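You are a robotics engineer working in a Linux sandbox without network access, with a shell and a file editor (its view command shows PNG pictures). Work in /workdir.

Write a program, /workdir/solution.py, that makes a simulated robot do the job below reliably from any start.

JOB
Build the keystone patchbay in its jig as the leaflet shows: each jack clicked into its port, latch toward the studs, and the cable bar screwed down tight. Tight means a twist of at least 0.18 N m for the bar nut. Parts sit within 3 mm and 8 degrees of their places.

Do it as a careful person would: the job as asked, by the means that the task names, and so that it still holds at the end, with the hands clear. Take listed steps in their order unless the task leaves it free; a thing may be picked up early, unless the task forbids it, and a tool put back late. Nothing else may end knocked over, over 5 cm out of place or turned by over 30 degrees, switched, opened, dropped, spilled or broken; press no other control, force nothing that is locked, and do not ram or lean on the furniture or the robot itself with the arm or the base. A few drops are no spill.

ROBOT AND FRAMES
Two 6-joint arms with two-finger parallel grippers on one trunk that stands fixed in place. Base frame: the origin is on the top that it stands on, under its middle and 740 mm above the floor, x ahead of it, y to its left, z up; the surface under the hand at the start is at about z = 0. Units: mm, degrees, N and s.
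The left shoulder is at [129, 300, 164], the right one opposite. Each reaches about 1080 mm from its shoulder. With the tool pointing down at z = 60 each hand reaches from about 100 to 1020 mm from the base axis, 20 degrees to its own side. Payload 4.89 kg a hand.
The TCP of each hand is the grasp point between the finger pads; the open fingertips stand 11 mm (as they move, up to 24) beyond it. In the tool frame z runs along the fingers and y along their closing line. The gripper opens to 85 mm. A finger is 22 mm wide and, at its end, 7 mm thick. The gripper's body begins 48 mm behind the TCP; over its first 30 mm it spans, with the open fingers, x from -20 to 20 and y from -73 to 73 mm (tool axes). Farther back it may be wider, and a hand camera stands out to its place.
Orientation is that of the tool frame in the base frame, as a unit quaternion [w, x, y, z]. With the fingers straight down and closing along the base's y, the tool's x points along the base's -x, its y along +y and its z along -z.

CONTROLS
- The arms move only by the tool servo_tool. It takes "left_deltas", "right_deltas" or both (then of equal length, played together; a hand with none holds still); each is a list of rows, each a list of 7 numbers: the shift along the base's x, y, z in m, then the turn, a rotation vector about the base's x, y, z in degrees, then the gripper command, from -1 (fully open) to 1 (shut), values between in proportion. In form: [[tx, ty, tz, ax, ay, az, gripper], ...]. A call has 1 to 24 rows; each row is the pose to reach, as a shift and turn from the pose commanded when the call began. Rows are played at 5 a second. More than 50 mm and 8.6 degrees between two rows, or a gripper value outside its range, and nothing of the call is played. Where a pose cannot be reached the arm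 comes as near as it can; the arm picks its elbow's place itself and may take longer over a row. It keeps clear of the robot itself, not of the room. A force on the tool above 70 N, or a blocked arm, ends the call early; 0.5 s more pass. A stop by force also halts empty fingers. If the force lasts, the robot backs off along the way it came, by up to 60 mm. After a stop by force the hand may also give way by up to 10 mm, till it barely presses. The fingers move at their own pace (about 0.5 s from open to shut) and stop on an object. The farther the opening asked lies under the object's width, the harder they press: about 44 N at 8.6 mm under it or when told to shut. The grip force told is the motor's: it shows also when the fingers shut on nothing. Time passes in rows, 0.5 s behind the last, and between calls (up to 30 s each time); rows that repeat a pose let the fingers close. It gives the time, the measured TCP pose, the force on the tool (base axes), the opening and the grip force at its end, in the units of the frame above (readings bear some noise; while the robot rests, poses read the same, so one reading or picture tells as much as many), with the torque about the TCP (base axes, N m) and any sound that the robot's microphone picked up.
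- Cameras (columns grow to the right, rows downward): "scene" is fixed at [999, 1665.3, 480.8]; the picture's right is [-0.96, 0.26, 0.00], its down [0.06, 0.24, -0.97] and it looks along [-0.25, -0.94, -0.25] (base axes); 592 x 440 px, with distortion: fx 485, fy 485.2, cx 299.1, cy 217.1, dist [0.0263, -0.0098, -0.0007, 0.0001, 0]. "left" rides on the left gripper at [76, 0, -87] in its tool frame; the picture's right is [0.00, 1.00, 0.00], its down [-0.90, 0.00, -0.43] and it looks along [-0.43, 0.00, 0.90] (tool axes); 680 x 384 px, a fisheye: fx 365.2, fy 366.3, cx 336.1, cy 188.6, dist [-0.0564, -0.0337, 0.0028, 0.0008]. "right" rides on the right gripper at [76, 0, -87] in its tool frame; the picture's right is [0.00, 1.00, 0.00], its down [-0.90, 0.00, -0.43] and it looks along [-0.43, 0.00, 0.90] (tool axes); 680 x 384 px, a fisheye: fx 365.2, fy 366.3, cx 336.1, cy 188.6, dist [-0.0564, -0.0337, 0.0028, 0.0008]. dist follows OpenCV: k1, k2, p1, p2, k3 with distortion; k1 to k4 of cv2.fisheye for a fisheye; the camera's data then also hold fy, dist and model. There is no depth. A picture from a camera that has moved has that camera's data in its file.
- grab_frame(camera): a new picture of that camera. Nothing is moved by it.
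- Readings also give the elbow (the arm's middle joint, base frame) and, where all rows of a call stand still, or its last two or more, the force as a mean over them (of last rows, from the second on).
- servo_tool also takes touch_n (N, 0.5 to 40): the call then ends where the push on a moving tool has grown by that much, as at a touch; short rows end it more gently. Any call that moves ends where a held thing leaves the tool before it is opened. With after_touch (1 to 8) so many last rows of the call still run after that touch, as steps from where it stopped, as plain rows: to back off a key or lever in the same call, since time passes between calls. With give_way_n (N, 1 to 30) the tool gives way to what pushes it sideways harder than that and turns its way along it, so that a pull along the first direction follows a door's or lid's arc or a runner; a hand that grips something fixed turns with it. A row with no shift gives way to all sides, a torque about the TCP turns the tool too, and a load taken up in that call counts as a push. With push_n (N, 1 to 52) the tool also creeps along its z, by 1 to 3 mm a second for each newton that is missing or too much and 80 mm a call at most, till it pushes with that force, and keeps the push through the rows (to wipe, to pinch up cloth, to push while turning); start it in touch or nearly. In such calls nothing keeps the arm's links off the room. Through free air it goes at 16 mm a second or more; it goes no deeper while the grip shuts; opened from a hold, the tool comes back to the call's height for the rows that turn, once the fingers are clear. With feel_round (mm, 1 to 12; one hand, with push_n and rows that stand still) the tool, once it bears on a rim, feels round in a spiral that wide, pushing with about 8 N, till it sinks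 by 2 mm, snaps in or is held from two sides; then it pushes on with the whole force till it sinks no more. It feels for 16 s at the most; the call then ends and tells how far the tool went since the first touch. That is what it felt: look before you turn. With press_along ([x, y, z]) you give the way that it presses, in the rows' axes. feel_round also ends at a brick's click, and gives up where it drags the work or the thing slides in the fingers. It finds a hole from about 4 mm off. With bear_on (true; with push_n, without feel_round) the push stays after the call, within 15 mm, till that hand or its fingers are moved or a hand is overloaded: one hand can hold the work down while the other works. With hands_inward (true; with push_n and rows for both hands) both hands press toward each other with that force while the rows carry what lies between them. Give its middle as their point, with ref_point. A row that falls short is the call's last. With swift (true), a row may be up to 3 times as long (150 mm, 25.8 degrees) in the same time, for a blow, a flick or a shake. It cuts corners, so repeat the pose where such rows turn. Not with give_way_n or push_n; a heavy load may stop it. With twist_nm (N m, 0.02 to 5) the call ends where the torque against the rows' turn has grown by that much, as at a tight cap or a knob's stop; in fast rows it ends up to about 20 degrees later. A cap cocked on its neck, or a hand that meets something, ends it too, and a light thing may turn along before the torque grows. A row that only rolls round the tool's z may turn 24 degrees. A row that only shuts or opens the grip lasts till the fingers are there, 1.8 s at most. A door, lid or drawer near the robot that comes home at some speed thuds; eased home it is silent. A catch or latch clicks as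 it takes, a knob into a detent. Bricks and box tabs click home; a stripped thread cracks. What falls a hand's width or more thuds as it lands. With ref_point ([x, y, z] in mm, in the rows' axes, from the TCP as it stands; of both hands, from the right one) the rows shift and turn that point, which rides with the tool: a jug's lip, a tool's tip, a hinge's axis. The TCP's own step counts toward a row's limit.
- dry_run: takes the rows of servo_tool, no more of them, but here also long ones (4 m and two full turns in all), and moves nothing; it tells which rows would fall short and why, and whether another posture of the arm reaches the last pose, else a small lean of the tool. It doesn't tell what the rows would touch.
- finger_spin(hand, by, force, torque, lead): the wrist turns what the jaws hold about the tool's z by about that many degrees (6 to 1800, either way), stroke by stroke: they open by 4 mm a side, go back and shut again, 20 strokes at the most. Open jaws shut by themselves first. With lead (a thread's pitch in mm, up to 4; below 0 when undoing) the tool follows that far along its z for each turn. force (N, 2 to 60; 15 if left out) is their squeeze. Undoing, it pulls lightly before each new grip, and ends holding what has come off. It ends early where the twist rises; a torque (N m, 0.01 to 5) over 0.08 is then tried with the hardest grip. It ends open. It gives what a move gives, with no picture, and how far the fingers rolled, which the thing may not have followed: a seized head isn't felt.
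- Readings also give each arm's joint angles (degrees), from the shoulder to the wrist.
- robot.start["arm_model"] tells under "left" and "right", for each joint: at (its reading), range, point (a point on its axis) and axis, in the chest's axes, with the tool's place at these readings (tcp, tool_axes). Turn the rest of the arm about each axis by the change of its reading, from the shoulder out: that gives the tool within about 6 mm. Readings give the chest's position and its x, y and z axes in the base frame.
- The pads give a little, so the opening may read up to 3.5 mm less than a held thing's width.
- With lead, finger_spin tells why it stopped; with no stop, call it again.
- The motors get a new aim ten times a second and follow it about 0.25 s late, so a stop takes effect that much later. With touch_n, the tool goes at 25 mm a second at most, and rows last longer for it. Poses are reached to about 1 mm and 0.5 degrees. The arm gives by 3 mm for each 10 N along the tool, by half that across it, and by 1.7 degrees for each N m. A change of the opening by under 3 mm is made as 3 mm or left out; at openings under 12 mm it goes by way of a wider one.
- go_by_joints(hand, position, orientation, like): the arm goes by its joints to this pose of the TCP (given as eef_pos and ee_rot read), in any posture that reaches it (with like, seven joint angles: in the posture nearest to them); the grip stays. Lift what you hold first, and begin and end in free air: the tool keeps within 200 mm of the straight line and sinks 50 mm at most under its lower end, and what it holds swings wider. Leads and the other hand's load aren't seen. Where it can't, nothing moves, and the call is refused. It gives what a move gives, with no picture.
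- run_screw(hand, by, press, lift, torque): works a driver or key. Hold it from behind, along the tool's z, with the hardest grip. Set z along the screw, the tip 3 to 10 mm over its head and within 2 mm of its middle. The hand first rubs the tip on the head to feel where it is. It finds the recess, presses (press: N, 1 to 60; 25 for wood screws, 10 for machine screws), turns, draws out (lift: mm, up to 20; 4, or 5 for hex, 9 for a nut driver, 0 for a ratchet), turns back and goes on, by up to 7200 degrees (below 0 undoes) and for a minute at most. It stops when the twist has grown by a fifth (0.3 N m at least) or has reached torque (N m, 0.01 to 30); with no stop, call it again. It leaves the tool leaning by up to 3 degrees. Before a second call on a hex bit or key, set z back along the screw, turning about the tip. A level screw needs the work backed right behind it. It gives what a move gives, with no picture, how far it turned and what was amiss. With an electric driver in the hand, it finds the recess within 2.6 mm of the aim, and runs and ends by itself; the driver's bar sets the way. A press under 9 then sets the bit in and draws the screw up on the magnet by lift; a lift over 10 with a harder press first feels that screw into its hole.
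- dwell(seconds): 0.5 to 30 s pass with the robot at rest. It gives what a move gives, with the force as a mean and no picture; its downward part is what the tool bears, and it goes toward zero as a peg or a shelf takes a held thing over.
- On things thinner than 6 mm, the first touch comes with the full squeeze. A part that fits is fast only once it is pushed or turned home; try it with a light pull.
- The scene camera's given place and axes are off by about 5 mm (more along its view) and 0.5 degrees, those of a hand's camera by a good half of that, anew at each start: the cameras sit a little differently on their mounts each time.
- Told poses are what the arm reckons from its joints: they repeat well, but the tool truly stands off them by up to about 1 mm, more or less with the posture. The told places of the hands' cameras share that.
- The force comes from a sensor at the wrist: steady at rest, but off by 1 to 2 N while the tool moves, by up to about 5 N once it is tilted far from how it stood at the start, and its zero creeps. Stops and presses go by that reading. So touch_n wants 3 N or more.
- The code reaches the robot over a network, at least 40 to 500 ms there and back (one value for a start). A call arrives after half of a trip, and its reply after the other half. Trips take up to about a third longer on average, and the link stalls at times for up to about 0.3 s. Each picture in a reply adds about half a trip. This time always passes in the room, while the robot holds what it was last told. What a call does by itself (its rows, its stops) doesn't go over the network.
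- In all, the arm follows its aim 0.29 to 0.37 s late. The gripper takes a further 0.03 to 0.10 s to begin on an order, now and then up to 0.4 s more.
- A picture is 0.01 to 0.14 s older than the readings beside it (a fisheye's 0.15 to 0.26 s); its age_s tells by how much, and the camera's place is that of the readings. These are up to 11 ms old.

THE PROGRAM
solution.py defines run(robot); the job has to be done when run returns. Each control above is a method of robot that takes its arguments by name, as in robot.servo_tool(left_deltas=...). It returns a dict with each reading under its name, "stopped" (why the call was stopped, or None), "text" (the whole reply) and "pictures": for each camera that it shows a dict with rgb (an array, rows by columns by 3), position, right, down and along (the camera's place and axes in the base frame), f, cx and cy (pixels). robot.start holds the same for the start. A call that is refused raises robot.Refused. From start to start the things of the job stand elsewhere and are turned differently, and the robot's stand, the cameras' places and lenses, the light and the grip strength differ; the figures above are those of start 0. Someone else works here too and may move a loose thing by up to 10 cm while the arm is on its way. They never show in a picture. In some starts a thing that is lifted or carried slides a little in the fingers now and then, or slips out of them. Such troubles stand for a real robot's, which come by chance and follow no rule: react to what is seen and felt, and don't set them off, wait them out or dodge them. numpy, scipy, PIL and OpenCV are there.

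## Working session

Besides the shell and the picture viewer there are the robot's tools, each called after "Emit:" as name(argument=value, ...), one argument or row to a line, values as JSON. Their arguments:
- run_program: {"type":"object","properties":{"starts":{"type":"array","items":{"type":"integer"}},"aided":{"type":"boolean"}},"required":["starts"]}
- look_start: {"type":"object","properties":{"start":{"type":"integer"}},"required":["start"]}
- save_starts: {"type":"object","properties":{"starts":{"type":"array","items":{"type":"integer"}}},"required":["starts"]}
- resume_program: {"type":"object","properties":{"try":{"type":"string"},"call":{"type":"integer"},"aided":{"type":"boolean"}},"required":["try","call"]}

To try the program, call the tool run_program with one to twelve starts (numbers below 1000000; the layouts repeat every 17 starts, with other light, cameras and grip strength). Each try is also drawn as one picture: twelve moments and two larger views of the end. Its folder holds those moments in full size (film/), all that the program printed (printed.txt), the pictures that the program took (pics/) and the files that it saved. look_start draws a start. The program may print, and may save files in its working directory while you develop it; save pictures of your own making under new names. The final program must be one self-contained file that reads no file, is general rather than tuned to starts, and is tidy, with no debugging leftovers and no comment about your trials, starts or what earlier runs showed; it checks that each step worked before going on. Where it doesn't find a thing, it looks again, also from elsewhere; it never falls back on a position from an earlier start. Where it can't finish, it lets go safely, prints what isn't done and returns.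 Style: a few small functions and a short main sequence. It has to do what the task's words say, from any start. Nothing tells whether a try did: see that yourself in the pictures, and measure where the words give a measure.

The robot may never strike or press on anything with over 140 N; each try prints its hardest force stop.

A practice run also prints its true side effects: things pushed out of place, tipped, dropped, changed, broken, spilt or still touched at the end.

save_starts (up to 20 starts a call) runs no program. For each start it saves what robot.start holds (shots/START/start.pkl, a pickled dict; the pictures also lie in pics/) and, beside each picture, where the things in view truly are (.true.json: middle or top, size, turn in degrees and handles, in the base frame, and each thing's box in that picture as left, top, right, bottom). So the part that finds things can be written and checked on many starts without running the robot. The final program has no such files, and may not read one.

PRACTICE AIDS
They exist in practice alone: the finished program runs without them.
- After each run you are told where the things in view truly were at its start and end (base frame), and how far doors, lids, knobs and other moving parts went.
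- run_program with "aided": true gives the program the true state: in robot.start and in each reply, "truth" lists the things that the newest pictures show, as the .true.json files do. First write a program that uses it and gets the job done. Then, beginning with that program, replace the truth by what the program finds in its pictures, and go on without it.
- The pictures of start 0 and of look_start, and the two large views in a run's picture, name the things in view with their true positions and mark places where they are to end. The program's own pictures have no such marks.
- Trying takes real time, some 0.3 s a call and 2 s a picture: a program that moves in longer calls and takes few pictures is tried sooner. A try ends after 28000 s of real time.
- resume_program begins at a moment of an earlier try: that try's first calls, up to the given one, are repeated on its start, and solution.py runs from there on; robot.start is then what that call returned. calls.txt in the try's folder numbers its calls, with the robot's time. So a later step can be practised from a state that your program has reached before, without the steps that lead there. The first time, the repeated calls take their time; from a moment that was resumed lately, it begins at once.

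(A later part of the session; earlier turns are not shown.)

```bash
cd /workdir && cat src/h_plan.py src/e_cell.py
```

```text
# ---------------------------------------------------------------- choosing holds

HOVER, SLACK, STROKE, OVERTRAVEL = 60, 16, 60, 18
TIGHTEST, EASY = np.array([-10, 1.5]), np.array([18, 8])
STAGE_SPOTS = [(x, y) for y in (72, -66, 190) for x in range(-180, 181, 45)] + [(-172, 15), (172, 15)]
# Number of moves, number of spots tried, and the cost of a plan found before that makes this search needless.
SEARCHES = (1, 0, 0), (2, 6, 68), (2, 99, 105), (3, 5, 125), (3, 12, 185)
Seat = collections.namedtuple("Seat", "name kind colour pose entry fit")
Move = collections.namedtuple("Move", "part arm grasp opening start end final")


def engaged(cell, seat, pose):
    """Whether a part at this pose has entered a seat. Pulling it out from there could lift the panel."""
    steps = np.array([step_between(cell.panel @ seat.pose @ twin, pose) for twin in seat.kind.twins])
    aside, height, angle = np.hypot(*steps[0, :2]), steps[0, 2], np.linalg.norm(steps[:, 3:], axis=1).min()
    return aside < 5 and -4 < height < seat.entry - 1 and angle < 18


def free_spots(cell, part, goal):
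    """Points on the board where a part may be set down, the best first."""
    room, found = cell.room(part, floor=-100), []
    for x, y in STAGE_SPOTS:
        spot = carry(cell.panel, (x, y, BOARD_TOP))
        space = room.clearance(np.array([[*spot + 5 * Z, 0]]))
        if space > 30:
            way = np.linalg.norm(spot - goal[:3, 3]) + np.linalg.norm(spot - part.pose[:3, 3]) / 2
            found.append((way - 5 * min(space, 40), spot))
    return [spot for _, spot in sorted(found, key=lambda choice: choice[0])]


def visits(kind, tool, final):
    """The poses that a hand is told to take for its work at a tool pose; at a seat, the last one makes it press."""
    poses = [shift(z=HOVER) @ tool, tool]
    if final and kind is NUT:
        poses += [tool @ turn(Z, -STROKE), tool @ turn(Z, STROKE)]
    return poses + [shift(z=-(OVERTRAVEL if kind is JACK else 6)) @ tool] * final


class Planner:
    """Finds the holds (arm, number of a grasp) that bring a part to its seat, with stops on the board if need be.

    For a cramped part it tries more grasps and a narrower opening, and looks for a way to set it down as it lies.
    """

    def __init__(self, cell, part, seat, cramped=False):
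        self.cell, self.part, self.seat, self.kind, self.cramped = cell, part, seat, part.kind, cramped
        self.choices, self.slack = (self.kind.spare_grasps, 8) if cramped else (self.kind.grasps, SLACK)
        self.room, self.things = cell.room(part, floor=-5), cell.room(part, floor=-100)
        self.ground = Room([(np.eye(4), TABLE), (cell.panel, BOARD)])
        self.idle = {arm: cell.idle_rods(arm) for arm in cell.arms}
        self.places = {"start": part.pose, "seat": cell.panel @ seat.pose}
        rests = [frame(part.pose[:3, :3])] if cramped else self.kind.rests[:self.kind.safe_rests]
        for rank, spot in enumerate(free_spots(cell, part, self.places["seat"])):
            for number, rest in enumerate(rests):
                self.places |= {(rank, number, yaw): pose for yaw, pose in enumerate(self.kind.resting(rest, spot, 30))}
        self.stages = [place for place in list(self.places)[2:]
                       if self.things.clearance(placed(self.kind.balls(), self.places[place])) > 3]
        for name in ("grasps", "stances", "leg", "onward", "stops"):
            setattr(self, name, functools.lru_cache(None)(getattr(self, name)))

    def hand(self, grasp):
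        """Balls that cover the hand both before and after it has shut on the part."""
        width = round(self.kind.width(grasp))
        return np.vstack([hand_balls(width), hand_balls(width + self.slack)])

    def grasps(self, place):
        """For each grasp that comes from above at a place and clears the ground: its cost and the twins it suits."""
        if place not in ("start", "seat") and place != (0, place[1], 0):
            return self.grasps((0, place[1], 0))
        found = collections.defaultdict(list)
        for twin, (number, (grasp, cost)) in itertools.product(self.kind.twins, enumerate(self.choices)):
            tool = self.places[place] @ twin @ grasp
            lean, skew = np.degrees([np.arccos(np.clip(-tool[2, 2], -1, 1)), np.arcsin(min(abs(tool[2, 1]), 1))])
            square = lean < 1 and abs(grasp[1, 1]) > 0.9 and (self.kind is BAR or abs(grasp[0, 3]) < 1)
            if lean > 62 or skew > 35 or place == "seat" and not square:
                continue
            if self.ground.clearance(placed(self.hand(grasp), tool)) > TIGHTEST[1]:
                found[number].append((cost + lean / 15 + skew / 3, twin))
        return found

    def awkwardness(self, arm, tool, hand, final):
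        """What it costs that an arm comes near things when it works at a tool pose; infinite if it cannot."""
        solutions = [arm.solve(pose) for pose in visits(self.kind, tool, final)]
        if any(joints is None for joints in solutions) or np.ptp(solutions, axis=0).max() > 150:
            return np.inf
        margins = EASY
        for joints in solutions:
            robot, room = arm.clearances(joints, hand, self.room, self.idle[arm])
            margins = np.minimum(margins, (robot, np.inf if final and joints is solutions[-1] else room))
            if (margins < TIGHTEST).any():
                return np.inf
        failures = [apart(tool, pose) for other, pose in self.cell.shunned if other is arm]
        alike, nearby = sum(max(gap) < 10 for gap in failures), sum(distance < 25 for distance, _ in failures)
        behind_trunk = max(solutions[0][0] - 75, 0)
        if alike > 1 or nearby > 4 and not (final or self.cramped):
            return np.inf
        return (EASY - margins) @ (2, 1.5) + 2 * behind_trunk + 60 * alike + 10 * nearby

    def stances(self, hold, place):
        """Cost, roll of the wrist and pose of the part for each way to have a hold at a place."""
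        arm, grasp, found = hold[0], self.choices[hold[1]][0], []
        for cost, twin in self.grasps(place).get(hold[1], []):
            pose = self.places[place] @ twin
            cost += self.awkwardness(arm, pose @ grasp, self.hand(grasp), place == "seat")
            if cost < np.inf:
                found.append((cost, arm.solve(pose @ grasp)[5], pose))
        return found

    def leg(self, hold, start, end):
        """The cost of a move with a hold to a place from another, or from anywhere, and the part's poses at both."""
        legs = [(cost + end_cost + abs(roll - end_roll) / 10, pose, end_pose)
                for end_cost, end_roll, end_pose in self.stances(hold, end)
                for cost, roll, pose in (self.stances(hold, start) if start else [(0, end_roll, None)])]
        return min(legs, key=lambda leg: leg[0], default=(np.inf, None, None))

    def onward(self, hold, start, moves, spots):
        """The cost of getting to the seat in so many moves, the first with this hold, and where that one ends."""
        if moves == 1:
            return self.leg(hold, start, "seat")[0], "seat"
        best, at_start = (np.inf, None), self.leg(hold, None, start)[0] if start else 0
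        for cost, place, then in self.stops(moves - 1, spots):
            cost += 12 * (then[0] is not hold[0])
            at_end = min((own for own, _ in self.grasps(place).get(hold[1], [])), default=np.inf)
            if cost + at_start + at_end < best[0] - 2 and cost + self.leg(hold, start, place)[0] < best[0]:
                best = cost + self.leg(hold, start, place)[0], place
        return best

    def stops(self, moves, spots):
        """Cost, place and hold for each way to the seat in so many moves from one of the best spots."""
        found = []
        for place in (place for place in self.stages if place[0] < spots):
            for hold in itertools.product(self.cell.arms, self.grasps(place)):
                cost, end = self.onward(hold, None, moves, spots)
                if cost < np.inf and self.stances(hold, place):
                    cost += self.leg(hold, place, end)[0] - self.leg(hold, None, end)[0]
                    found.append((cost + place[0] / 2, place, hold))
        return sorted(found, key=lambda way: way[0])

    def holds(self):
        """The holds that can be taken where the part lies, the best first."""
        holds = itertools.product(self.cell.arms, self.grasps("start"))
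        return sorted((hold for hold in holds if self.stances(hold, "start")),
                      key=lambda hold: self.leg(hold, None, "start")[0])

    def move(self, hold, place):
        grasp, ends = self.choices[hold[1]][0], self.leg(hold, "start", place)[1:]
        return Move(self.part, hold[0], grasp, self.kind.width(grasp) + self.slack, *ends, place == "seat")

    def toward_seat(self):
        """The first move of the best way to the seat, or None."""
        inside, best = engaged(self.cell, self.seat, self.part.pose), (np.inf, None)
        for moves, spots, enough in SEARCHES[:1] if inside else SEARCHES[0 if self.part.flat else 1:]:
            if best[0] < enough:
                break
            for hold in self.holds():
                cost, place = self.onward(hold, "start", moves, spots)
                cost += 20 * moves + 6 * self.cell.arms.index(hold[0])
                if cost < best[0]:
                    best = cost, self.move(hold, place)
        return best[1]

    def into_the_open(self):
        """The best move to a free spot that is not where the part lies already, or None."""
        stages = [place for place in self.stages if apart(self.places[place], self.part.pose)[0] > 20][:70]
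        holds = [hold for hold in self.holds() if stages and hold[1] in self.grasps(stages[0])][:25]
        ways = [(self.leg(hold, "start", place)[0] + place[0], hold, place) for hold in holds for place in stages]
        cost, hold, place = min(ways, key=lambda way: way[0], default=(np.inf, None, None))
        return self.move(hold, place) if cost < np.inf else None


def next_move(cell, part, seat):
    """A move toward the seat; failing that, one that takes the part, or one that is in its way, to a free spot."""
    seated = Part(part.kind, part.colour, cell.panel @ seat.pose)
    loose = [other for other in cell.parts if not other.fitted and other is not part]
    at_seat, beside = ([other for other in loose if place.distance(other) < 45 or other.distance(place) < 30]
                       for place in (seated, part))
    move = Planner(cell, part, seat).toward_seat()
    if move is None:
        for other in at_seat + beside:
            if other in cell.parts and not other.examined:
                inspect(cell, other)
        move = Planner(cell, part, seat).toward_seat()
    for other in at_seat + [part] * (not engaged(cell, seat, part.pose)) + beside:
        if move is None and other in cell.parts:
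            move = Planner(cell, other, seat, cramped=True).into_the_open()
    if move is None or move.part not in cell.parts:
        raise Trouble(f"no hand can get hold of the {part}")
    return move


# ---------------------------------------------------------------- getting about

PARKED = {"left": np.array([-160, -5, 98, 93, 90, -100.0]), "right": np.array([-35, -5, 98, 93, 90, 0.0])}
WIDE_BERTH = np.array([15, 25])
DICE = np.random.default_rng(0)
CLUTTER_TOP = 45.0
TABLE = (-3000, -3000, -100), (3000, 3000, 0)
BOARD = (-340, -100, 0), (340, 240, BOARD_TOP)
LEAFLET = shift(0, 240) @ turn(X, -35), ((-255, 0, 0), (255, 150, 335))
RESTS = [((x - 8, 109, 0), (x + 8, 151, REST_TOP)) for x in (-63, 63)]
LEADS = (-590, -112, 0), (-374, 30, 5)
FIXTURES = [((-127, -27, 0), (127, 27, PANEL_TOP)), *RESTS, LEADS,
            *(((x - 12, y - 10, 0), (x + 12, y + 10, 14.3)) for x in (-121.5, 121.5) for y in (-23.5, 23.5)),
            *(((x - 3, y - 3, 0), (x + 3, y + 3, STUD_TOP)) for x, y in STUDS),
            *(((x - 13, y - 14, 0), (x + 13, y + 14, 13)) for x in (-285, -215, 230, 290) for y in (-25, 45)),
            *(((x - 4, 126, 0), (x + 4, 134, 21)) for x in (-250, -190, 190, 255))]


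def viewing(target, yaw, lean, distance):
    """The tool pose that puts a point in the middle of the hand's picture."""
    camera = pointing((0, 0, 0), yaw, lean) @ CAMERA_MOUNT
    return pointing(target - distance * camera[:3, 2] - camera[:3, 3], yaw, lean)


def waypoints(arm, goal, count):
    """Joint angles to pass on the way to a goal: above both ends, drawn up, scattered about those, and near the line."""
    def solved(poses):
        return [joints for joints in map(arm.solve, poses) if joints is not None]

    ends = np.array([arm.joints, goal])
    start, end = (arm.skeleton(joints)[0] for joints in ends)
    stops = solved(shift(z=rise) @ pose for pose in (start, end) for rise in (0, 25, 70, 190))
    stops += [np.r_[swing, PARKED[arm.name][1:5], roll] for swing, roll in ends[:, ::5]]
    scatter = DICE.choice(stops, count) + DICE.normal(0, (30, 15, 15, 15, 8, 0), (count, 6))
    scatter[::2, 5] = DICE.uniform(*sorted(ends[:, 5]), count // 2)
    poses = [arm.skeleton(joints)[0] for joints in scatter]
    for along, lean, roll in np.clip(DICE.uniform(-0.3, 1.3, (count * bool(arm.part), 3)), 0, 1):
        axes = arm.skeleton(ends[0] + (ends[1] - ends[0]) * np.r_[[lean] * 5, roll])[0][:3, :3]
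        poses.append(frame(axes, (start + along * (end - start))[:3, 3] + DICE.normal((0, 0, 15), (50, 50, 15))))
    return stops + solved(poses)


class Cell:
    """The two arms and what is known of the things around them. One arm works while the other is parked."""

    def __init__(self, robot):
        self.robot, self.panel, self.parts, self.shunned, self.phantoms = robot, None, [], [], []
        self.arms = [Arm(robot, name) for name in PARKED]

    def room(self, without=None, floor=CLUTTER_TOP):
        """What to keep clear of, with the table raised or sunk to this floor."""
        boxes = [(shift(z=floor), TABLE)]
        if self.panel is not None:
            boxes += [(shift(z=min(floor, 0)) @ self.panel, BOARD), (self.panel @ LEAFLET[0], LEAFLET[1])]
            boxes += [(self.panel, corners) for corners in FIXTURES]
        return Room(boxes + [part.box() for part in self.parts if part is not without])

    def idle_rods(self, arm):
        other = next(other for other in self.arms if other is not arm)
        return other.skeleton(PARKED[other.name])[1]

    def routes(self, arm, goal, hand, count):
        """Clear ways to these joint angles by some of so many waypoints, the best first. A part is kept low."""
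        other = next(other for other in self.arms if other is not arm)
        around = hand, self.room(), other.skeleton(other.joints)[1]
        least = np.min([arm.clearances(joints, *around) - 3 for joints in (arm.joints, goal)] + [(5, 10)], axis=0)

        def closeness(start, end):
            total = 0
            for joints in DICE.permutation(np.linspace(start, end, int(np.abs(end - start).max() / 3) + 2)):
                margins = arm.clearances(joints, *around)
                if (margins < least).any():
                    return np.inf
                total += np.maximum(WIDE_BERTH - margins, 0).sum() / 16
            return total

        stops = [stop for stop in waypoints(arm, goal, count) if (arm.clearances(stop, *around) >= least).all()]
        stops, tried = np.array([arm.joints, goal, *stops]), set()
        points = np.array([arm.skeleton(stop)[0][:3, 3] for stop in stops]) * (1, 1, 2) * bool(arm.part)
        costs = 3 + np.abs(stops[:, None] - stops).max(-1) / 5 + np.linalg.norm(points[:, None] - points, axis=-1) / 4
        for _ in range(20 * count):
            lengths, before = csgraph.dijkstra(costs, indices=0, return_predecessors=True)
            if np.isinf(lengths[1]):
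                return
            way = [(before[1], 1)]
            while way[0][0]:
                way.insert(0, (before[way[0][0]], way[0][0]))
            leg = min(set(way) - tried, key=min, default=None)
            if leg:
                tried.add(leg)
                costs[leg] += closeness(*stops[list(leg)])
            else:
                yield [joints for start, end in way for joints in arm.swing(stops[start], stops[end])]
                costs[tuple(zip(*way))] += 40

    def way(self, arm, goal, gap, then=()):
        """Tool poses on a clear way to these joint angles, which the robot can follow and go on from to some more."""
        paths = (path for count in (50, 150, 400) for path in self.routes(arm, goal, arm.balls(gap), count))
        for path in itertools.islice(paths, 0 if goal is None else 5):
            poses = [arm.skeleton(joints)[0] for joints in path]
            if arm.rehearse([*poses, *then]):
                return poses
        raise Trouble(f"the {arm.name} arm finds no clear way")

    def park(self, arm):
        if np.abs(arm.joints - PARKED[arm.name]).max() > 3:
            arm.follow(self.way(arm, PARKED[arm.name], arm.gap))

    def go(self, arm, pose, opening=None, then=()):
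        """Park the other arm, then take this one through free air to a tool pose."""
        self.park(next(other for other in self.arms if other is not arm))
        self.arms.sort(key=lambda other: other is not arm)
        arm.follow(self.way(arm, arm.solve(pose), max(arm.gap, opening or 0), then), opening)

    @contextlib.contextmanager
    def trying(self, arm, tool):
        """Remember a tool pose as one to avoid if what is done here ends in trouble."""
        self.shunned.append((arm, tool))
        yield
        self.shunned.pop()

    def shoot(self, arm):
        rods = TRUNK + [rod for each in self.arms for rod in each.skeleton(each.joints)[1][:6]]
        return Shot(self.robot.grab_frame(camera=arm.name)["pictures"][arm.name], arm, rods)

    def viewpoints(self, target, distance, arms, yaw, unlike):
        """Arms and tool poses with a free view of a point, the handiest and most unlike some shots first."""
        room, found = self.room(), []
        for arm, way, lean in itertools.product(arms, range(0, 360, 30), (0, -25, 18, -45)):
            pose = viewing(target, way, lean, distance)
            joints = arm.solve(pose)
            if joints is None:
                continue
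            idle = self.idle_rods(arm)
            margins = arm.clearances(joints, hand_balls(85), room, idle)
            eye = (pose @ CAMERA_MOUNT)[:3, 3]
            sight = rod_balls([(target + 50 * Z, eye, 25)])
            if min(*margins, rod_distance(sight, TRUNK + idle + arm.skeleton(joints)[1][:5])) > 0:
                cost = np.maximum(WIDE_BERTH - margins, 0).sum() * 4 + abs(lean) + 70 * arms.index(arm)
                cost += np.abs(joints - arm.joints).max() / 4 if yaw is None else abs((way - yaw + 180) % 360 - 180)
                for shot in unlike:
                    cost += 400 * max(0.7 - np.linalg.norm(unit(eye - target) - unit(shot.pose[:3, 3] - target)), 0)
                found.append((cost, arm, pose))
        return [choice[1:] for choice in sorted(found, key=lambda choice: choice[0])]

    def look(self, target, distance, arms=None, yaw=None, unlike=()):
        """A picture of a point from about this far, if possible with the hand turned to this yaw."""
        for farther in (0, 60, 140):
            for arm, pose in self.viewpoints(target, distance + farther, arms or list(self.arms), yaw, unlike)[:3]:
                with contextlib.suppress(Trouble):
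                    self.go(arm, pose, 85)
                    return self.shoot(arm)
        raise Trouble("no hand gets a view of that place")

    def two_looks(self, target, distance):
        first = self.look(target, distance)
        return [first, self.look(target, distance, unlike=[first])]
```

```bash
cd /workdir && cat src/g_parts.py src/f_panel.py
```

```text
# ---------------------------------------------------------------- finding the parts

# Hue, its tolerance and the least saturation of each colour, in a picture balanced by the board's wood.
HUES = {"blue": (124, 35, 0.28), "green": (-127, 25, 0.35), "red": (-3, 17, 0.45),
        "orange": (-39, 14, 0.58), "yellow": (-79, 11, 0.5)}
KINDS = dict.fromkeys(["blue", "green", "red", "orange", "white"], JACK) | {"yellow": NUT, "steel": SPACER}
GREYS = {"white": "plastic", "steel": "metal"}
TABLE_TO_WOOD = np.array([0.88, 1.06, 1.42])
COLOUR_WEIGHT, LEANING_GAIN, LEAST_SHARE, MOST_LEFT = 4.0, 300.0, 0.35, 0.7
LOOKALIKES = [box(*np.ravel(corners, "F")) for corners in [((-124, -27, BOARD_TOP), (-100, -9, PANEL_TOP)), *RESTS]]
OVER_THE_BOARD = [(x, 60, yaw) for x, first in ((320, 90), (110, 270), (-110, 90), (-320, 270))
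                  for yaw in (first, 360 - first)]
AROUND_THE_BOARD = [(-400, 330, 0), (-250, -200, 0), (400, -150, 0), (450, 330, 0)]


class Part:
    """A part of the kit: roughly placed until it has been examined, loose until it has been fitted."""

    def __init__(self, kind, colour, pose, score=0.0):
        self.kind, self.colour, self.pose, self.score = kind, colour, pose, score
        self.examined = self.flat = self.fitted = False

    def __str__(self):
        return f"{self.colour} {self.kind.name}"

    def box(self):
        half = self.kind.half
        if not self.examined:
            half = half + (4, 4, 0) if self.kind is not JACK else np.array([20, 20, half[2]])
        return self.pose, (-half, half)

    def distance(self, other):
        """How far the middle of another part is from this one's box."""
        return Room([self.box()]).clearance(np.array([[*other.pose[:3, 3], 0]]))


def above(values, level, softness):
    return np.clip((values - level) / softness + 0.5, 0, 1).astype(np.float32)


def ground_level(cell, points):
    """The height of the panel, the board or the table under some points."""
    x, y, _ = np.moveaxis(carry(inverse(cell.panel), points), -1, 0)
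    return np.max([top * ((x0 < x) & (x < x1) & (y0 < y) & (y < y1))
                   for (x0, y0, _), (x1, y1, top) in (BOARD, FIXTURES[0])], axis=0)


def within_bounds(cell, points):
    """Which points are places for a part: short of the leads' plugs, the leaflet and the robot's feet."""
    x, y, _ = np.moveaxis(carry(inverse(cell.panel), points), -1, 0)
    feet = [np.linalg.norm((points - foot)[..., :2], axis=-1) for foot in [0] + [arm.shoulder for arm in cell.arms]]
    return (x > -520) & ((y < 255) | (np.abs(x) > 265)) & (np.min(feet, axis=0) > 75)


def gleams(contrast, pale, step):
    """Where a short bright streak runs between darker flanks, as along a steel tube; step is the grid's in mm."""
    def disc(radius):
        return cv2.getStructuringElement(cv2.MORPH_ELLIPSE, (2 * int(radius / step) + 1,) * 2)

    ridge = cv2.morphologyEx(cv2.blur(np.maximum(contrast, -0.6), (3, 3)), cv2.MORPH_TOPHAT, disc(8))
    streaks = cv2.dilate(above(ridge, 0.24, 0.1) * pale, disc(3.5))
    _, labels, boxes, _ = cv2.connectedComponentsWithStats((streaks > 0.3).astype(np.uint8))
    return streaks * (np.hypot(*boxes.T[2:4]) * step < 65)[labels]


def evidence(cell, shot, points, known):
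    """How much each of a level grid of points shows of each colour, and which are seen beside some known parts."""
    def tones(rgb):
        red, green, blue = np.moveaxis(np.log((rgb + 8.0) / (shot.arm.wood + 8)), -1, 0)
        return (red + green + blue) / 3, (red - green + 0.2) + 1j * (blue - green - 0.32)

    rgb, seen = shot.top_view(points)
    light, tone = tones(rgb)
    step = np.linalg.norm(points[0, 1, :2] - points[0, 0, :2])
    ground = np.where((seen & (light > -0.65))[..., None], rgb, np.minimum(shot.arm.wood * TABLE_TO_WOOD, 255))
    ground_light, ground_tone = tones(cv2.medianBlur(ground.astype(np.uint8), 2 * int(32 / step) + 1))
    maps = {colour: above(np.abs(tone), least, 0.1)
            * above(tolerance, np.abs(np.angle(tone * np.exp(-1j * np.radians(hue)), deg=True)), 6)
            for colour, (hue, tolerance, least) in HUES.items()}
    eye = shot.pose[:3, 3]
    behind = eye + (points - eye) * (eye[2] - BOARD_TOP) / (eye[2] - points[..., 2:])
    on_board = ndimage.binary_erosion(ground_level(cell, behind) > 0, iterations=3, border_value=1)
    on_wood, contrast = above(np.abs(ground_tone), 0.25, 0.1), light - ground_light
    maps["pale"] = above(0.22, np.abs(tone), 0.1) * above(np.where(on_board, light, contrast), -0.45, 0.2)
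    maps["white"] = maps["pale"] * above(contrast, 0.13 - 0.3 * on_wood, 0.1)
    gleam = gleams(contrast, maps["pale"] * ~on_board, step) * above(0.25, np.abs(tone), 0.1)
    maps["plastic"], maps["metal"] = (np.where(on_board, maps["pale"], on_table) for on_table in (maps["white"], gleam))
    maps["dark"], maps["light"] = above(-contrast, 0.7, 0.3), contrast.astype(np.float32)
    maps["odd"] = above(np.hypot(contrast, 1.5 * np.abs(tone - ground_tone)), 0.2, 0.2)
    for shape, pose in [(LOOKALIKES, cell.panel)] + [(part.kind.shape, part.pose) for part in known]:
        hit = cast(eye, unit(points - eye).reshape(-1, 3), shape, pose)[0].reshape(seen.shape) < np.inf
        seen &= ~ndimage.binary_dilation(hit, iterations=2)
    return maps, seen


def disc_mean(values, outer, inner=0.0):
    distance = np.hypot(*np.mgrid[-9:10, -9:10]) * 1.5
    weights = above(outer, distance, 1.5) * above(distance, inner - 1, 1.5)
    return cv2.filter2D(values, -1, weights / weights.sum())


def likeness(cell, shots, places):
    """For each colour: how much it looks as if such a part were at each place, and how well that is seen."""
    sums, weights = collections.defaultdict(float), collections.defaultdict(float)
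    for shot, height in itertools.product(shots, (12, 34)):
        points, eye = places + height * Z, shot.pose[:3, 3]
        maps, seen = evidence(cell, shot, points, [part for part in cell.parts if part.fitted or part.kind is BAR])
        weight = disc_mean(seen.astype(np.float32), 7) ** 4 * (400 / np.linalg.norm(points - eye, axis=-1)) ** 4
        if height == 12:
            scores = {colour: disc_mean(maps[colour], 8) for colour in [*HUES, "white"]}
            scores["yellow"] = np.maximum(scores["yellow"], disc_mean(maps["yellow"], 12, 9))
            scores |= {name: disc_mean(maps[name], 6) for name in GREYS.values()}
        else:
            bore = disc_mean(maps["light"], 6.5, 5) - disc_mean(maps["light"], 2)
            scores = {"steel": np.clip(bore / 0.6, 0, 1) * disc_mean(maps["pale"], 6.5, 5)}
        for colour, score in scores.items():
            sums[colour], weights[colour] = sums[colour] + weight * score, weights[colour] + weight
    return {colour: sums[colour] / (weights[colour] + 0.15) for colour in sums}, weights


def spot_parts(cell, shots, wanted=None, least=0.55):
    """Put what the shots show in the place of the loose parts known there. Any grey thing may be a wanted pale part."""
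    places = carry(cell.panel, plane((-540, 640), (-340, 480), 1.5))
    places[..., 2] = ground_level(cell, places)
    scores, weights = likeness(cell, shots, places)
    if wanted in GREYS:
        scores[wanted] = np.maximum(scores[wanted], 0.74 * np.abs(scores[GREYS[wanted]]) ** 0.6)
    if wanted == "steel":
        scores["white"] *= 0
    cell.parts = [part for part in cell.parts if part.fitted or part.kind is BAR
                  or weights[part.colour].flat[np.linalg.norm(places - part.pose[:3, 3], axis=-1).argmin()] < 0.6]
    found, possible = [], within_bounds(cell, places)
    for colour, kind in KINDS.items():
        blobs, count = ndimage.label(scores[colour] * possible > least)
        found += [Part(kind, colour, shift(*places[blob].mean(0) + kind.half[2] * Z), scores[colour][blob].max())
                  for blob in (blobs == number + 1 for number in range(count))]
    for part in sorted(found, key=lambda part: -part.score):
        if all(apart(part.pose, other.pose)[0] > 16 for other in cell.parts):
            cell.parts.append(part)


class Search:
    """The colours that some shots show around a point, to lay the shape of a part over."""

    def __init__(self, cell, part, shots, reach):
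        self.kind, size = part.kind, np.linalg.norm(part.kind.half)
        self.step = max(1, size / 40)
        self.rim = int(reach / self.step) + 1
        half = (int((1.25 * size + 4) / self.step) + self.rim) * self.step
        self.points = plane((-half, half + 0.1), (-half, half + 0.1), self.step) + part.pose[:3, 3]
        self.views = []
        names = GREYS.get(part.colour, part.colour), "plastic" if part.colour == "white" else "pale", "dark", "odd"
        alike = [other for other in cell.parts if (other.fitted or other.kind is BAR) and part.kind is not BAR
                 and (other.colour == part.colour or part.kind is SPACER)]
        for shot in shots:
            maps, seen = evidence(cell, shot, self.points, alike)
            maps = np.stack([(maps[name] - 0.45) * seen for name in names], -1)
            self.views.append((shot.pose[:3, 3], maps.astype(np.float32), seen))

    def match(self, pose):
        """The pose shifted to where its paints fit best, how much speaks for it, and what share of the most."""
        core, patterns, score = self.points[self.rim:-self.rim, self.rim:-self.rim], [], 0.0
        for eye, maps, _ in self.views:
            depth, _, paint = cast(eye, unit(core - eye).reshape(-1, 3), self.kind.shape, pose)
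            if self.kind is SPACER and self.kind.round(pose):
                paint[paint == BODY] = OTHER  # Standing steel mirrors the ground.
            covered = depth.reshape(core.shape[:2]) < np.inf
            pattern = np.eye(4)[paint.reshape(covered.shape)] * covered[..., None] * (1, 1, 2.5, 0.2)
            patterns.append(0.55 * pattern.sum(-1))
            fringe = ndimage.binary_dilation(covered, iterations=4) & ~ndimage.binary_dilation(covered)
            pattern[..., BODY] -= 0.5 * (fringe - fringe.sum() / fringe.size)
            score = score + cv2.matchTemplate(maps, pattern.astype(np.float32), cv2.TM_CCORR)
        _, best, _, (column, row) = cv2.minMaxLoc(score)
        most = sum((pattern * np.maximum(seen[row:row + len(core), column:column + len(core)], 0.25)).sum()
                   for pattern, (_, _, seen) in zip(patterns, self.views))
        return shift((column - self.rim) * self.step, (row - self.rim) * self.step) @ pose, best, best / most


def part_patches(cell, part, pose, shots, scale):
    size = 2 * np.linalg.norm(part.kind.half) + 14
    scene = [([box(*np.ravel(BOARD, "F")), *PANEL], cell.panel)]
    scene += [(other.kind.shape, other.pose) for other in cell.parts if other.examined and other is not part]
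    return [Patch(shot, pose[:3, 3], (size, size), scale * min(1, 130 / size), scene) for shot in shots]


def best_fit(cell, part, shots, search, guesses, give):
    """Refine some guesses of a part's pose as far as they may give; the least cost and the pose with it."""
    def cost(fit):
        return fit[1] - COLOUR_WEIGHT * search.match(fit[0])[1]

    def refined(pose, patches):
        return refine(part.kind.shape, pose, patches, holding(give) + part.kind.sameness(pose))

    patches = part_patches(cell, part, guesses[0], shots, 1)
    rough, _ = min((refined(pose, patches) for pose in guesses), key=cost)
    fine = refined(rough, part_patches(cell, part, rough, shots, 2))
    return cost(fine) / len(shots), fine[0]


def supports(cell, part):
    """The heights of the things that a part may be lying on."""
    reach = part.kind.half.max() + 10
    levels = set(ground_level(cell, part.pose[:3, 3] + plane((-reach, reach + 1), (-reach, reach + 1), reach / 2)).flat)
    levels |= {round(other.pose[2, 3] + other.kind.half[2]) for other in cell.parts if other.fitted
               and other.distance(part) < reach}
    return sorted(levels | {REST_TOP} if part.kind is BAR else levels)


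def flat_guesses(part, search, levels):
    """The likeliest poses of a part that rests on one of these levels, the best first."""
    guesses = []
    for level, rest in itertools.product(levels, part.kind.rests):
        poses = part.kind.resting(rest, np.r_[part.pose[:2, 3], level], 4 if part.kind is BAR else 12)
        matches = [search.match(pose) for pose in poses]
        scores = np.array([score for _, score, _ in matches])
        guesses += itertools.compress(matches, scores == ndimage.maximum_filter1d(scores, 3, mode="wrap"))
    return [pose for pose, _, share in sorted(guesses, key=lambda guess: -guess[1]) if share > 0.2][:8]


def examine(cell, part, shots):
    """Find just how a part lies from close shots of it; whether it is there at all."""
    kind, reach = part.kind, 120 if part.kind is BAR else 18
    for _ in range(3):
        search, levels = Search(cell, part, shots, reach), supports(cell, part)
        guesses = flat_guesses(part, search, levels)
        if not guesses:
            return False
        if np.abs(guesses[0] - part.pose)[:2, 3].max() < reach / 2:
            break
        part.pose = guesses[0]
    flat_cost, flat = best_fit(cell, part, shots, search, guesses, ON_THE_FLAT)
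    matches = [search.match(kind.lowered(frame(tilted[:3, :3], part.pose[:3, 3]), level))
               for pose in guesses[:2 if kind is BAR else 8] for tilted in kind.tilted(pose) for level in levels]
    guesses = [flat] + [pose for pose, _, _ in sorted(matches, key=lambda guess: -guess[1])[:7]]
    free_cost, free = best_fit(cell, part, shots, search, guesses, (5, 5, 3, 8, 8, 8))
    pose = free if free_cost < flat_cost - LEANING_GAIN and max(apart(flat, free)) > 3 else flat
    patches = part_patches(cell, part, pose, shots, 2)
    with_it, without = np.sum([patch.misfits(kind.shape, pose) for patch in patches], axis=0)
    if search.match(pose)[2] < LEAST_SHARE or with_it >= MOST_LEFT * without or not within_bounds(cell, pose[:3, 3]):
        return False
    part.pose, part.flat, part.examined = pose, pose is flat, True
    return True


def inspect(cell, part):
    """Look closely at a part and at its neighbours, and forget those that are not there; whether the part is."""
    near = [other for other in cell.parts if not other.examined and other is not part and part.distance(other) < 50]
    part.examined = False
    with contextlib.suppress(Trouble):
        shots = cell.two_looks(part.pose[:3, 3], 300 if part.kind is BAR else 175)
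        for each in [other for other in near if other.kind is not BAR] + [part]:
            examine(cell, each, shots)
    for other in [*near, part]:
        if not (other.examined or other.kind is BAR):
            cell.parts.remove(other)
            cell.phantoms.append(other)
    if part.examined:
        cell.parts = [other for other in cell.parts if other is part or other.fitted or part.distance(other) > 0]
    return part.examined


def survey(cell, wanted=None, attempt=0):
    """Look over the board and the table around it for the loose parts, in each attempt from other sides."""
    facing, shots = heading(cell.panel[:, 0]) + 45 * attempt, []
    for x, y, yaw in OVER_THE_BOARD + AROUND_THE_BOARD * (attempt > 2):
        with contextlib.suppress(Trouble):
            shots.append(cell.look(carry(cell.panel, (x, y, 16)), 380, yaw=facing + yaw))
    spot_parts(cell, shots, wanted, 0.55 - 0.05 * attempt)


def doubts(cell, part):
    """How often a hand has failed near a part, or a close look has found no such part there."""
    return (sum(apart(tool, part.pose)[0] < 35 for _, tool in cell.shunned)
            + sum(other.colour == part.colour and apart(other.pose, part.pose)[0] < 20 for other in cell.phantoms))


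def locate(cell, seat):
    """A loose part for a seat, examined. Looks again, near its last place and then everywhere, if it is not there."""
    def promise(part):
        trust = min(part.score, 0.75) + np.isinf(part.score) * (doubts(cell, part) < 5) - 0.15 * doubts(cell, part)
        return 1000 * trust - apart(part.pose, cell.panel @ seat.pose)[0] / 2

    parts = []
    for attempt in range(4):
        if attempt == 1 and parts:
            spot_parts(cell, cell.two_looks(parts[0].pose[:3, 3], 380), seat.colour)
        elif attempt:
            survey(cell, seat.colour, attempt)
        parts = [part for part in cell.parts if (part.kind, part.colour, part.fitted) == (seat.kind, seat.colour, False)]
        parts = sorted((part for part in parts if attempt or doubts(cell, part) < 5), key=promise, reverse=True)
        for part in parts[:6 if attempt else 1]:
            if part in cell.parts and inspect(cell, part):
                return part
    raise Trouble(f"no {seat.colour} {seat.kind.name} was found")


# ---------------------------------------------------------------- finding the panel

ON_THE_FLAT = 30, 30, 1e-3, 1e-3, 1e-3, 30
MOUNT_PLAY = 3, 3, 3, 0.1, 0.1, 0.1


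def plane(xs, ys, step, z=0.0):
    x, y = np.meshgrid(np.arange(*xs, step), np.arange(*ys, step))
    return np.stack([x, y, np.full(x.shape, z)], -1)


def spot_panel(shot):
    """How much something in a shot looks like the dark panel near the edge of its board, and its pose."""
    def shades(rgb):
        light = np.log(rgb + 8)
        return np.stack([light[..., 1], 2 * (light[..., 0] - light[..., 2])], -1).astype(np.float32)

    points = plane((-400, 1100), (-1100, 1100), 4, BOARD_TOP)
    rgb, seen = shot.top_view(points)
    view, found = shades(np.where(seen[..., None], rgb, rgb[seen].mean(0))), []
    for yaw in range(0, 360, 4):
        x, y, _ = np.moveaxis(carry(turn(Z, -yaw), plane((-160, 161), (-160, 161), 4)), -1, 0)
        pattern = np.where((y > BOARD[0][1])[..., None], (200, 164, 115), (165, 170, 168))
        pattern[(abs(x) < 128) & (abs(y) < 28)] = 60
        _, match, _, (column, row) = cv2.minMaxLoc(cv2.matchTemplate(view, shades(pattern), cv2.TM_CCOEFF_NORMED))
        found.append((match, shift(*points[row + 40, column + 40, :2]) @ turn(Z, yaw)))
    return max(found, key=lambda choice: choice[0])


def panel_patches(cell, shot, scale, extra=()):
    scene = [([box(*np.ravel(BOARD, "F"))], cell.panel), *extra]
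    patches = [Patch(shot, carry(cell.panel, (x, 0, PANEL_TOP)), (95, 90 + 10 / scale), scale, scene, cell.panel[:3, 0])
               for x in (-95, 0, 95)]
    return [patch for patch in patches if patch.inside.mean() > 0.4]


def find_panel(cell):
    """Look down on the table from high up until the panel is seen."""
    for bearing in (45, 0, -45, 90, -90):
        target = carry(turn(Z, bearing), (540, 0, 0))
        with contextlib.suppress(Trouble):
            arm = next(arm for arm in cell.arms if (arm.side > 0) == (bearing > 0))
            cell.go(arm, viewing(target, bearing, -25, 560))
            shot = cell.shoot(arm)
            match, pose = spot_panel(shot)
            if match > 0.55:
                cell.panel = pose
                for scale in (0.3, 0.5):
                    cell.panel, _ = refine(PANEL, cell.panel, panel_patches(cell, shot, scale), holding(ON_THE_FLAT))
                return
    raise Trouble("the panel was not found")


def adjust_mount(cell, arm, shots, scale):
    """Make the panel's pose and the camera's seat on the hand agree with all of the shots; the misfit left."""
    for _ in range(12):
        normal, misfits = linalg.block_diag(holding(ON_THE_FLAT), holding(MOUNT_PLAY)), []
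        pull = -normal @ np.r_[np.zeros(6), step_between(np.eye(4), arm.mount_error)]
        for shot in shots:
            axes, lever = shot.pose[:3, :3], cell.panel[:3, 3] - shot.pose[:3, 3]
            seeming = np.c_[np.eye(6), -np.kron(np.eye(2), axes)]
            seeming[:3, 9:] = np.radians(np.cross(lever, axes.T)).T
            for patch in panel_patches(cell, shot, scale):
                misfit, patch_normal, patch_pull = patch.compare(PANEL, cell.panel)
                normal, pull = normal + seeming.T @ patch_normal @ seeming, pull + seeming.T @ patch_pull
                misfits.append(misfit / patch.inside.mean())
        step = 1.3 * np.linalg.solve(normal, pull)
        cell.panel, arm.mount_error = nudged(cell.panel, step[:6]), arm.mount_error @ nudged(np.eye(4), step[6:])
        if np.abs(step).max() < 0.06 / scale:
            break
    return np.mean(misfits)


def calibrate(cell, arm, shots):
    """Learn from views of the panel how an arm's camera sits and how the wooden board looks to it."""
    rough, results = cell.panel, []
    for coarsest in (0.25, 0.35, 0.5):
        cell.panel, arm.mount_error = rough, np.eye(4)
        misfits = [adjust_mount(cell, arm, shots, scale) for scale in (coarsest, 0.7, 1.4)]
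        results.append((misfits[-1], cell.panel, arm.mount_error))
    _, cell.panel, arm.mount_error = min(results, key=lambda result: result[0])
    views = [shot.top_view(carry(cell.panel, plane((-330, 330), (-90, 230), 5, BOARD_TOP))) for shot in shots]
    arm.wood = np.median(np.vstack([rgb[seen] for rgb, seen in views]), axis=0)


def get_bearings(cell):
    """Find the panel, and set both hand cameras true by it."""
    for arm in cell.arms:
        arm.move(shift(z=370 - arm.pose[2, 3]) @ arm.pose)
    find_panel(cell)
    for arm in list(cell.arms):
        target, facing = carry(cell.panel, (-50 * arm.side, 0, PANEL_TOP)), heading(cell.panel[:, 0])
        views = (0, 260), (90, 200), (180, 260), (270, 200)
        calibrate(cell, arm, [cell.look(target, distance, [arm], facing + yaw) for yaw, distance in views])
```

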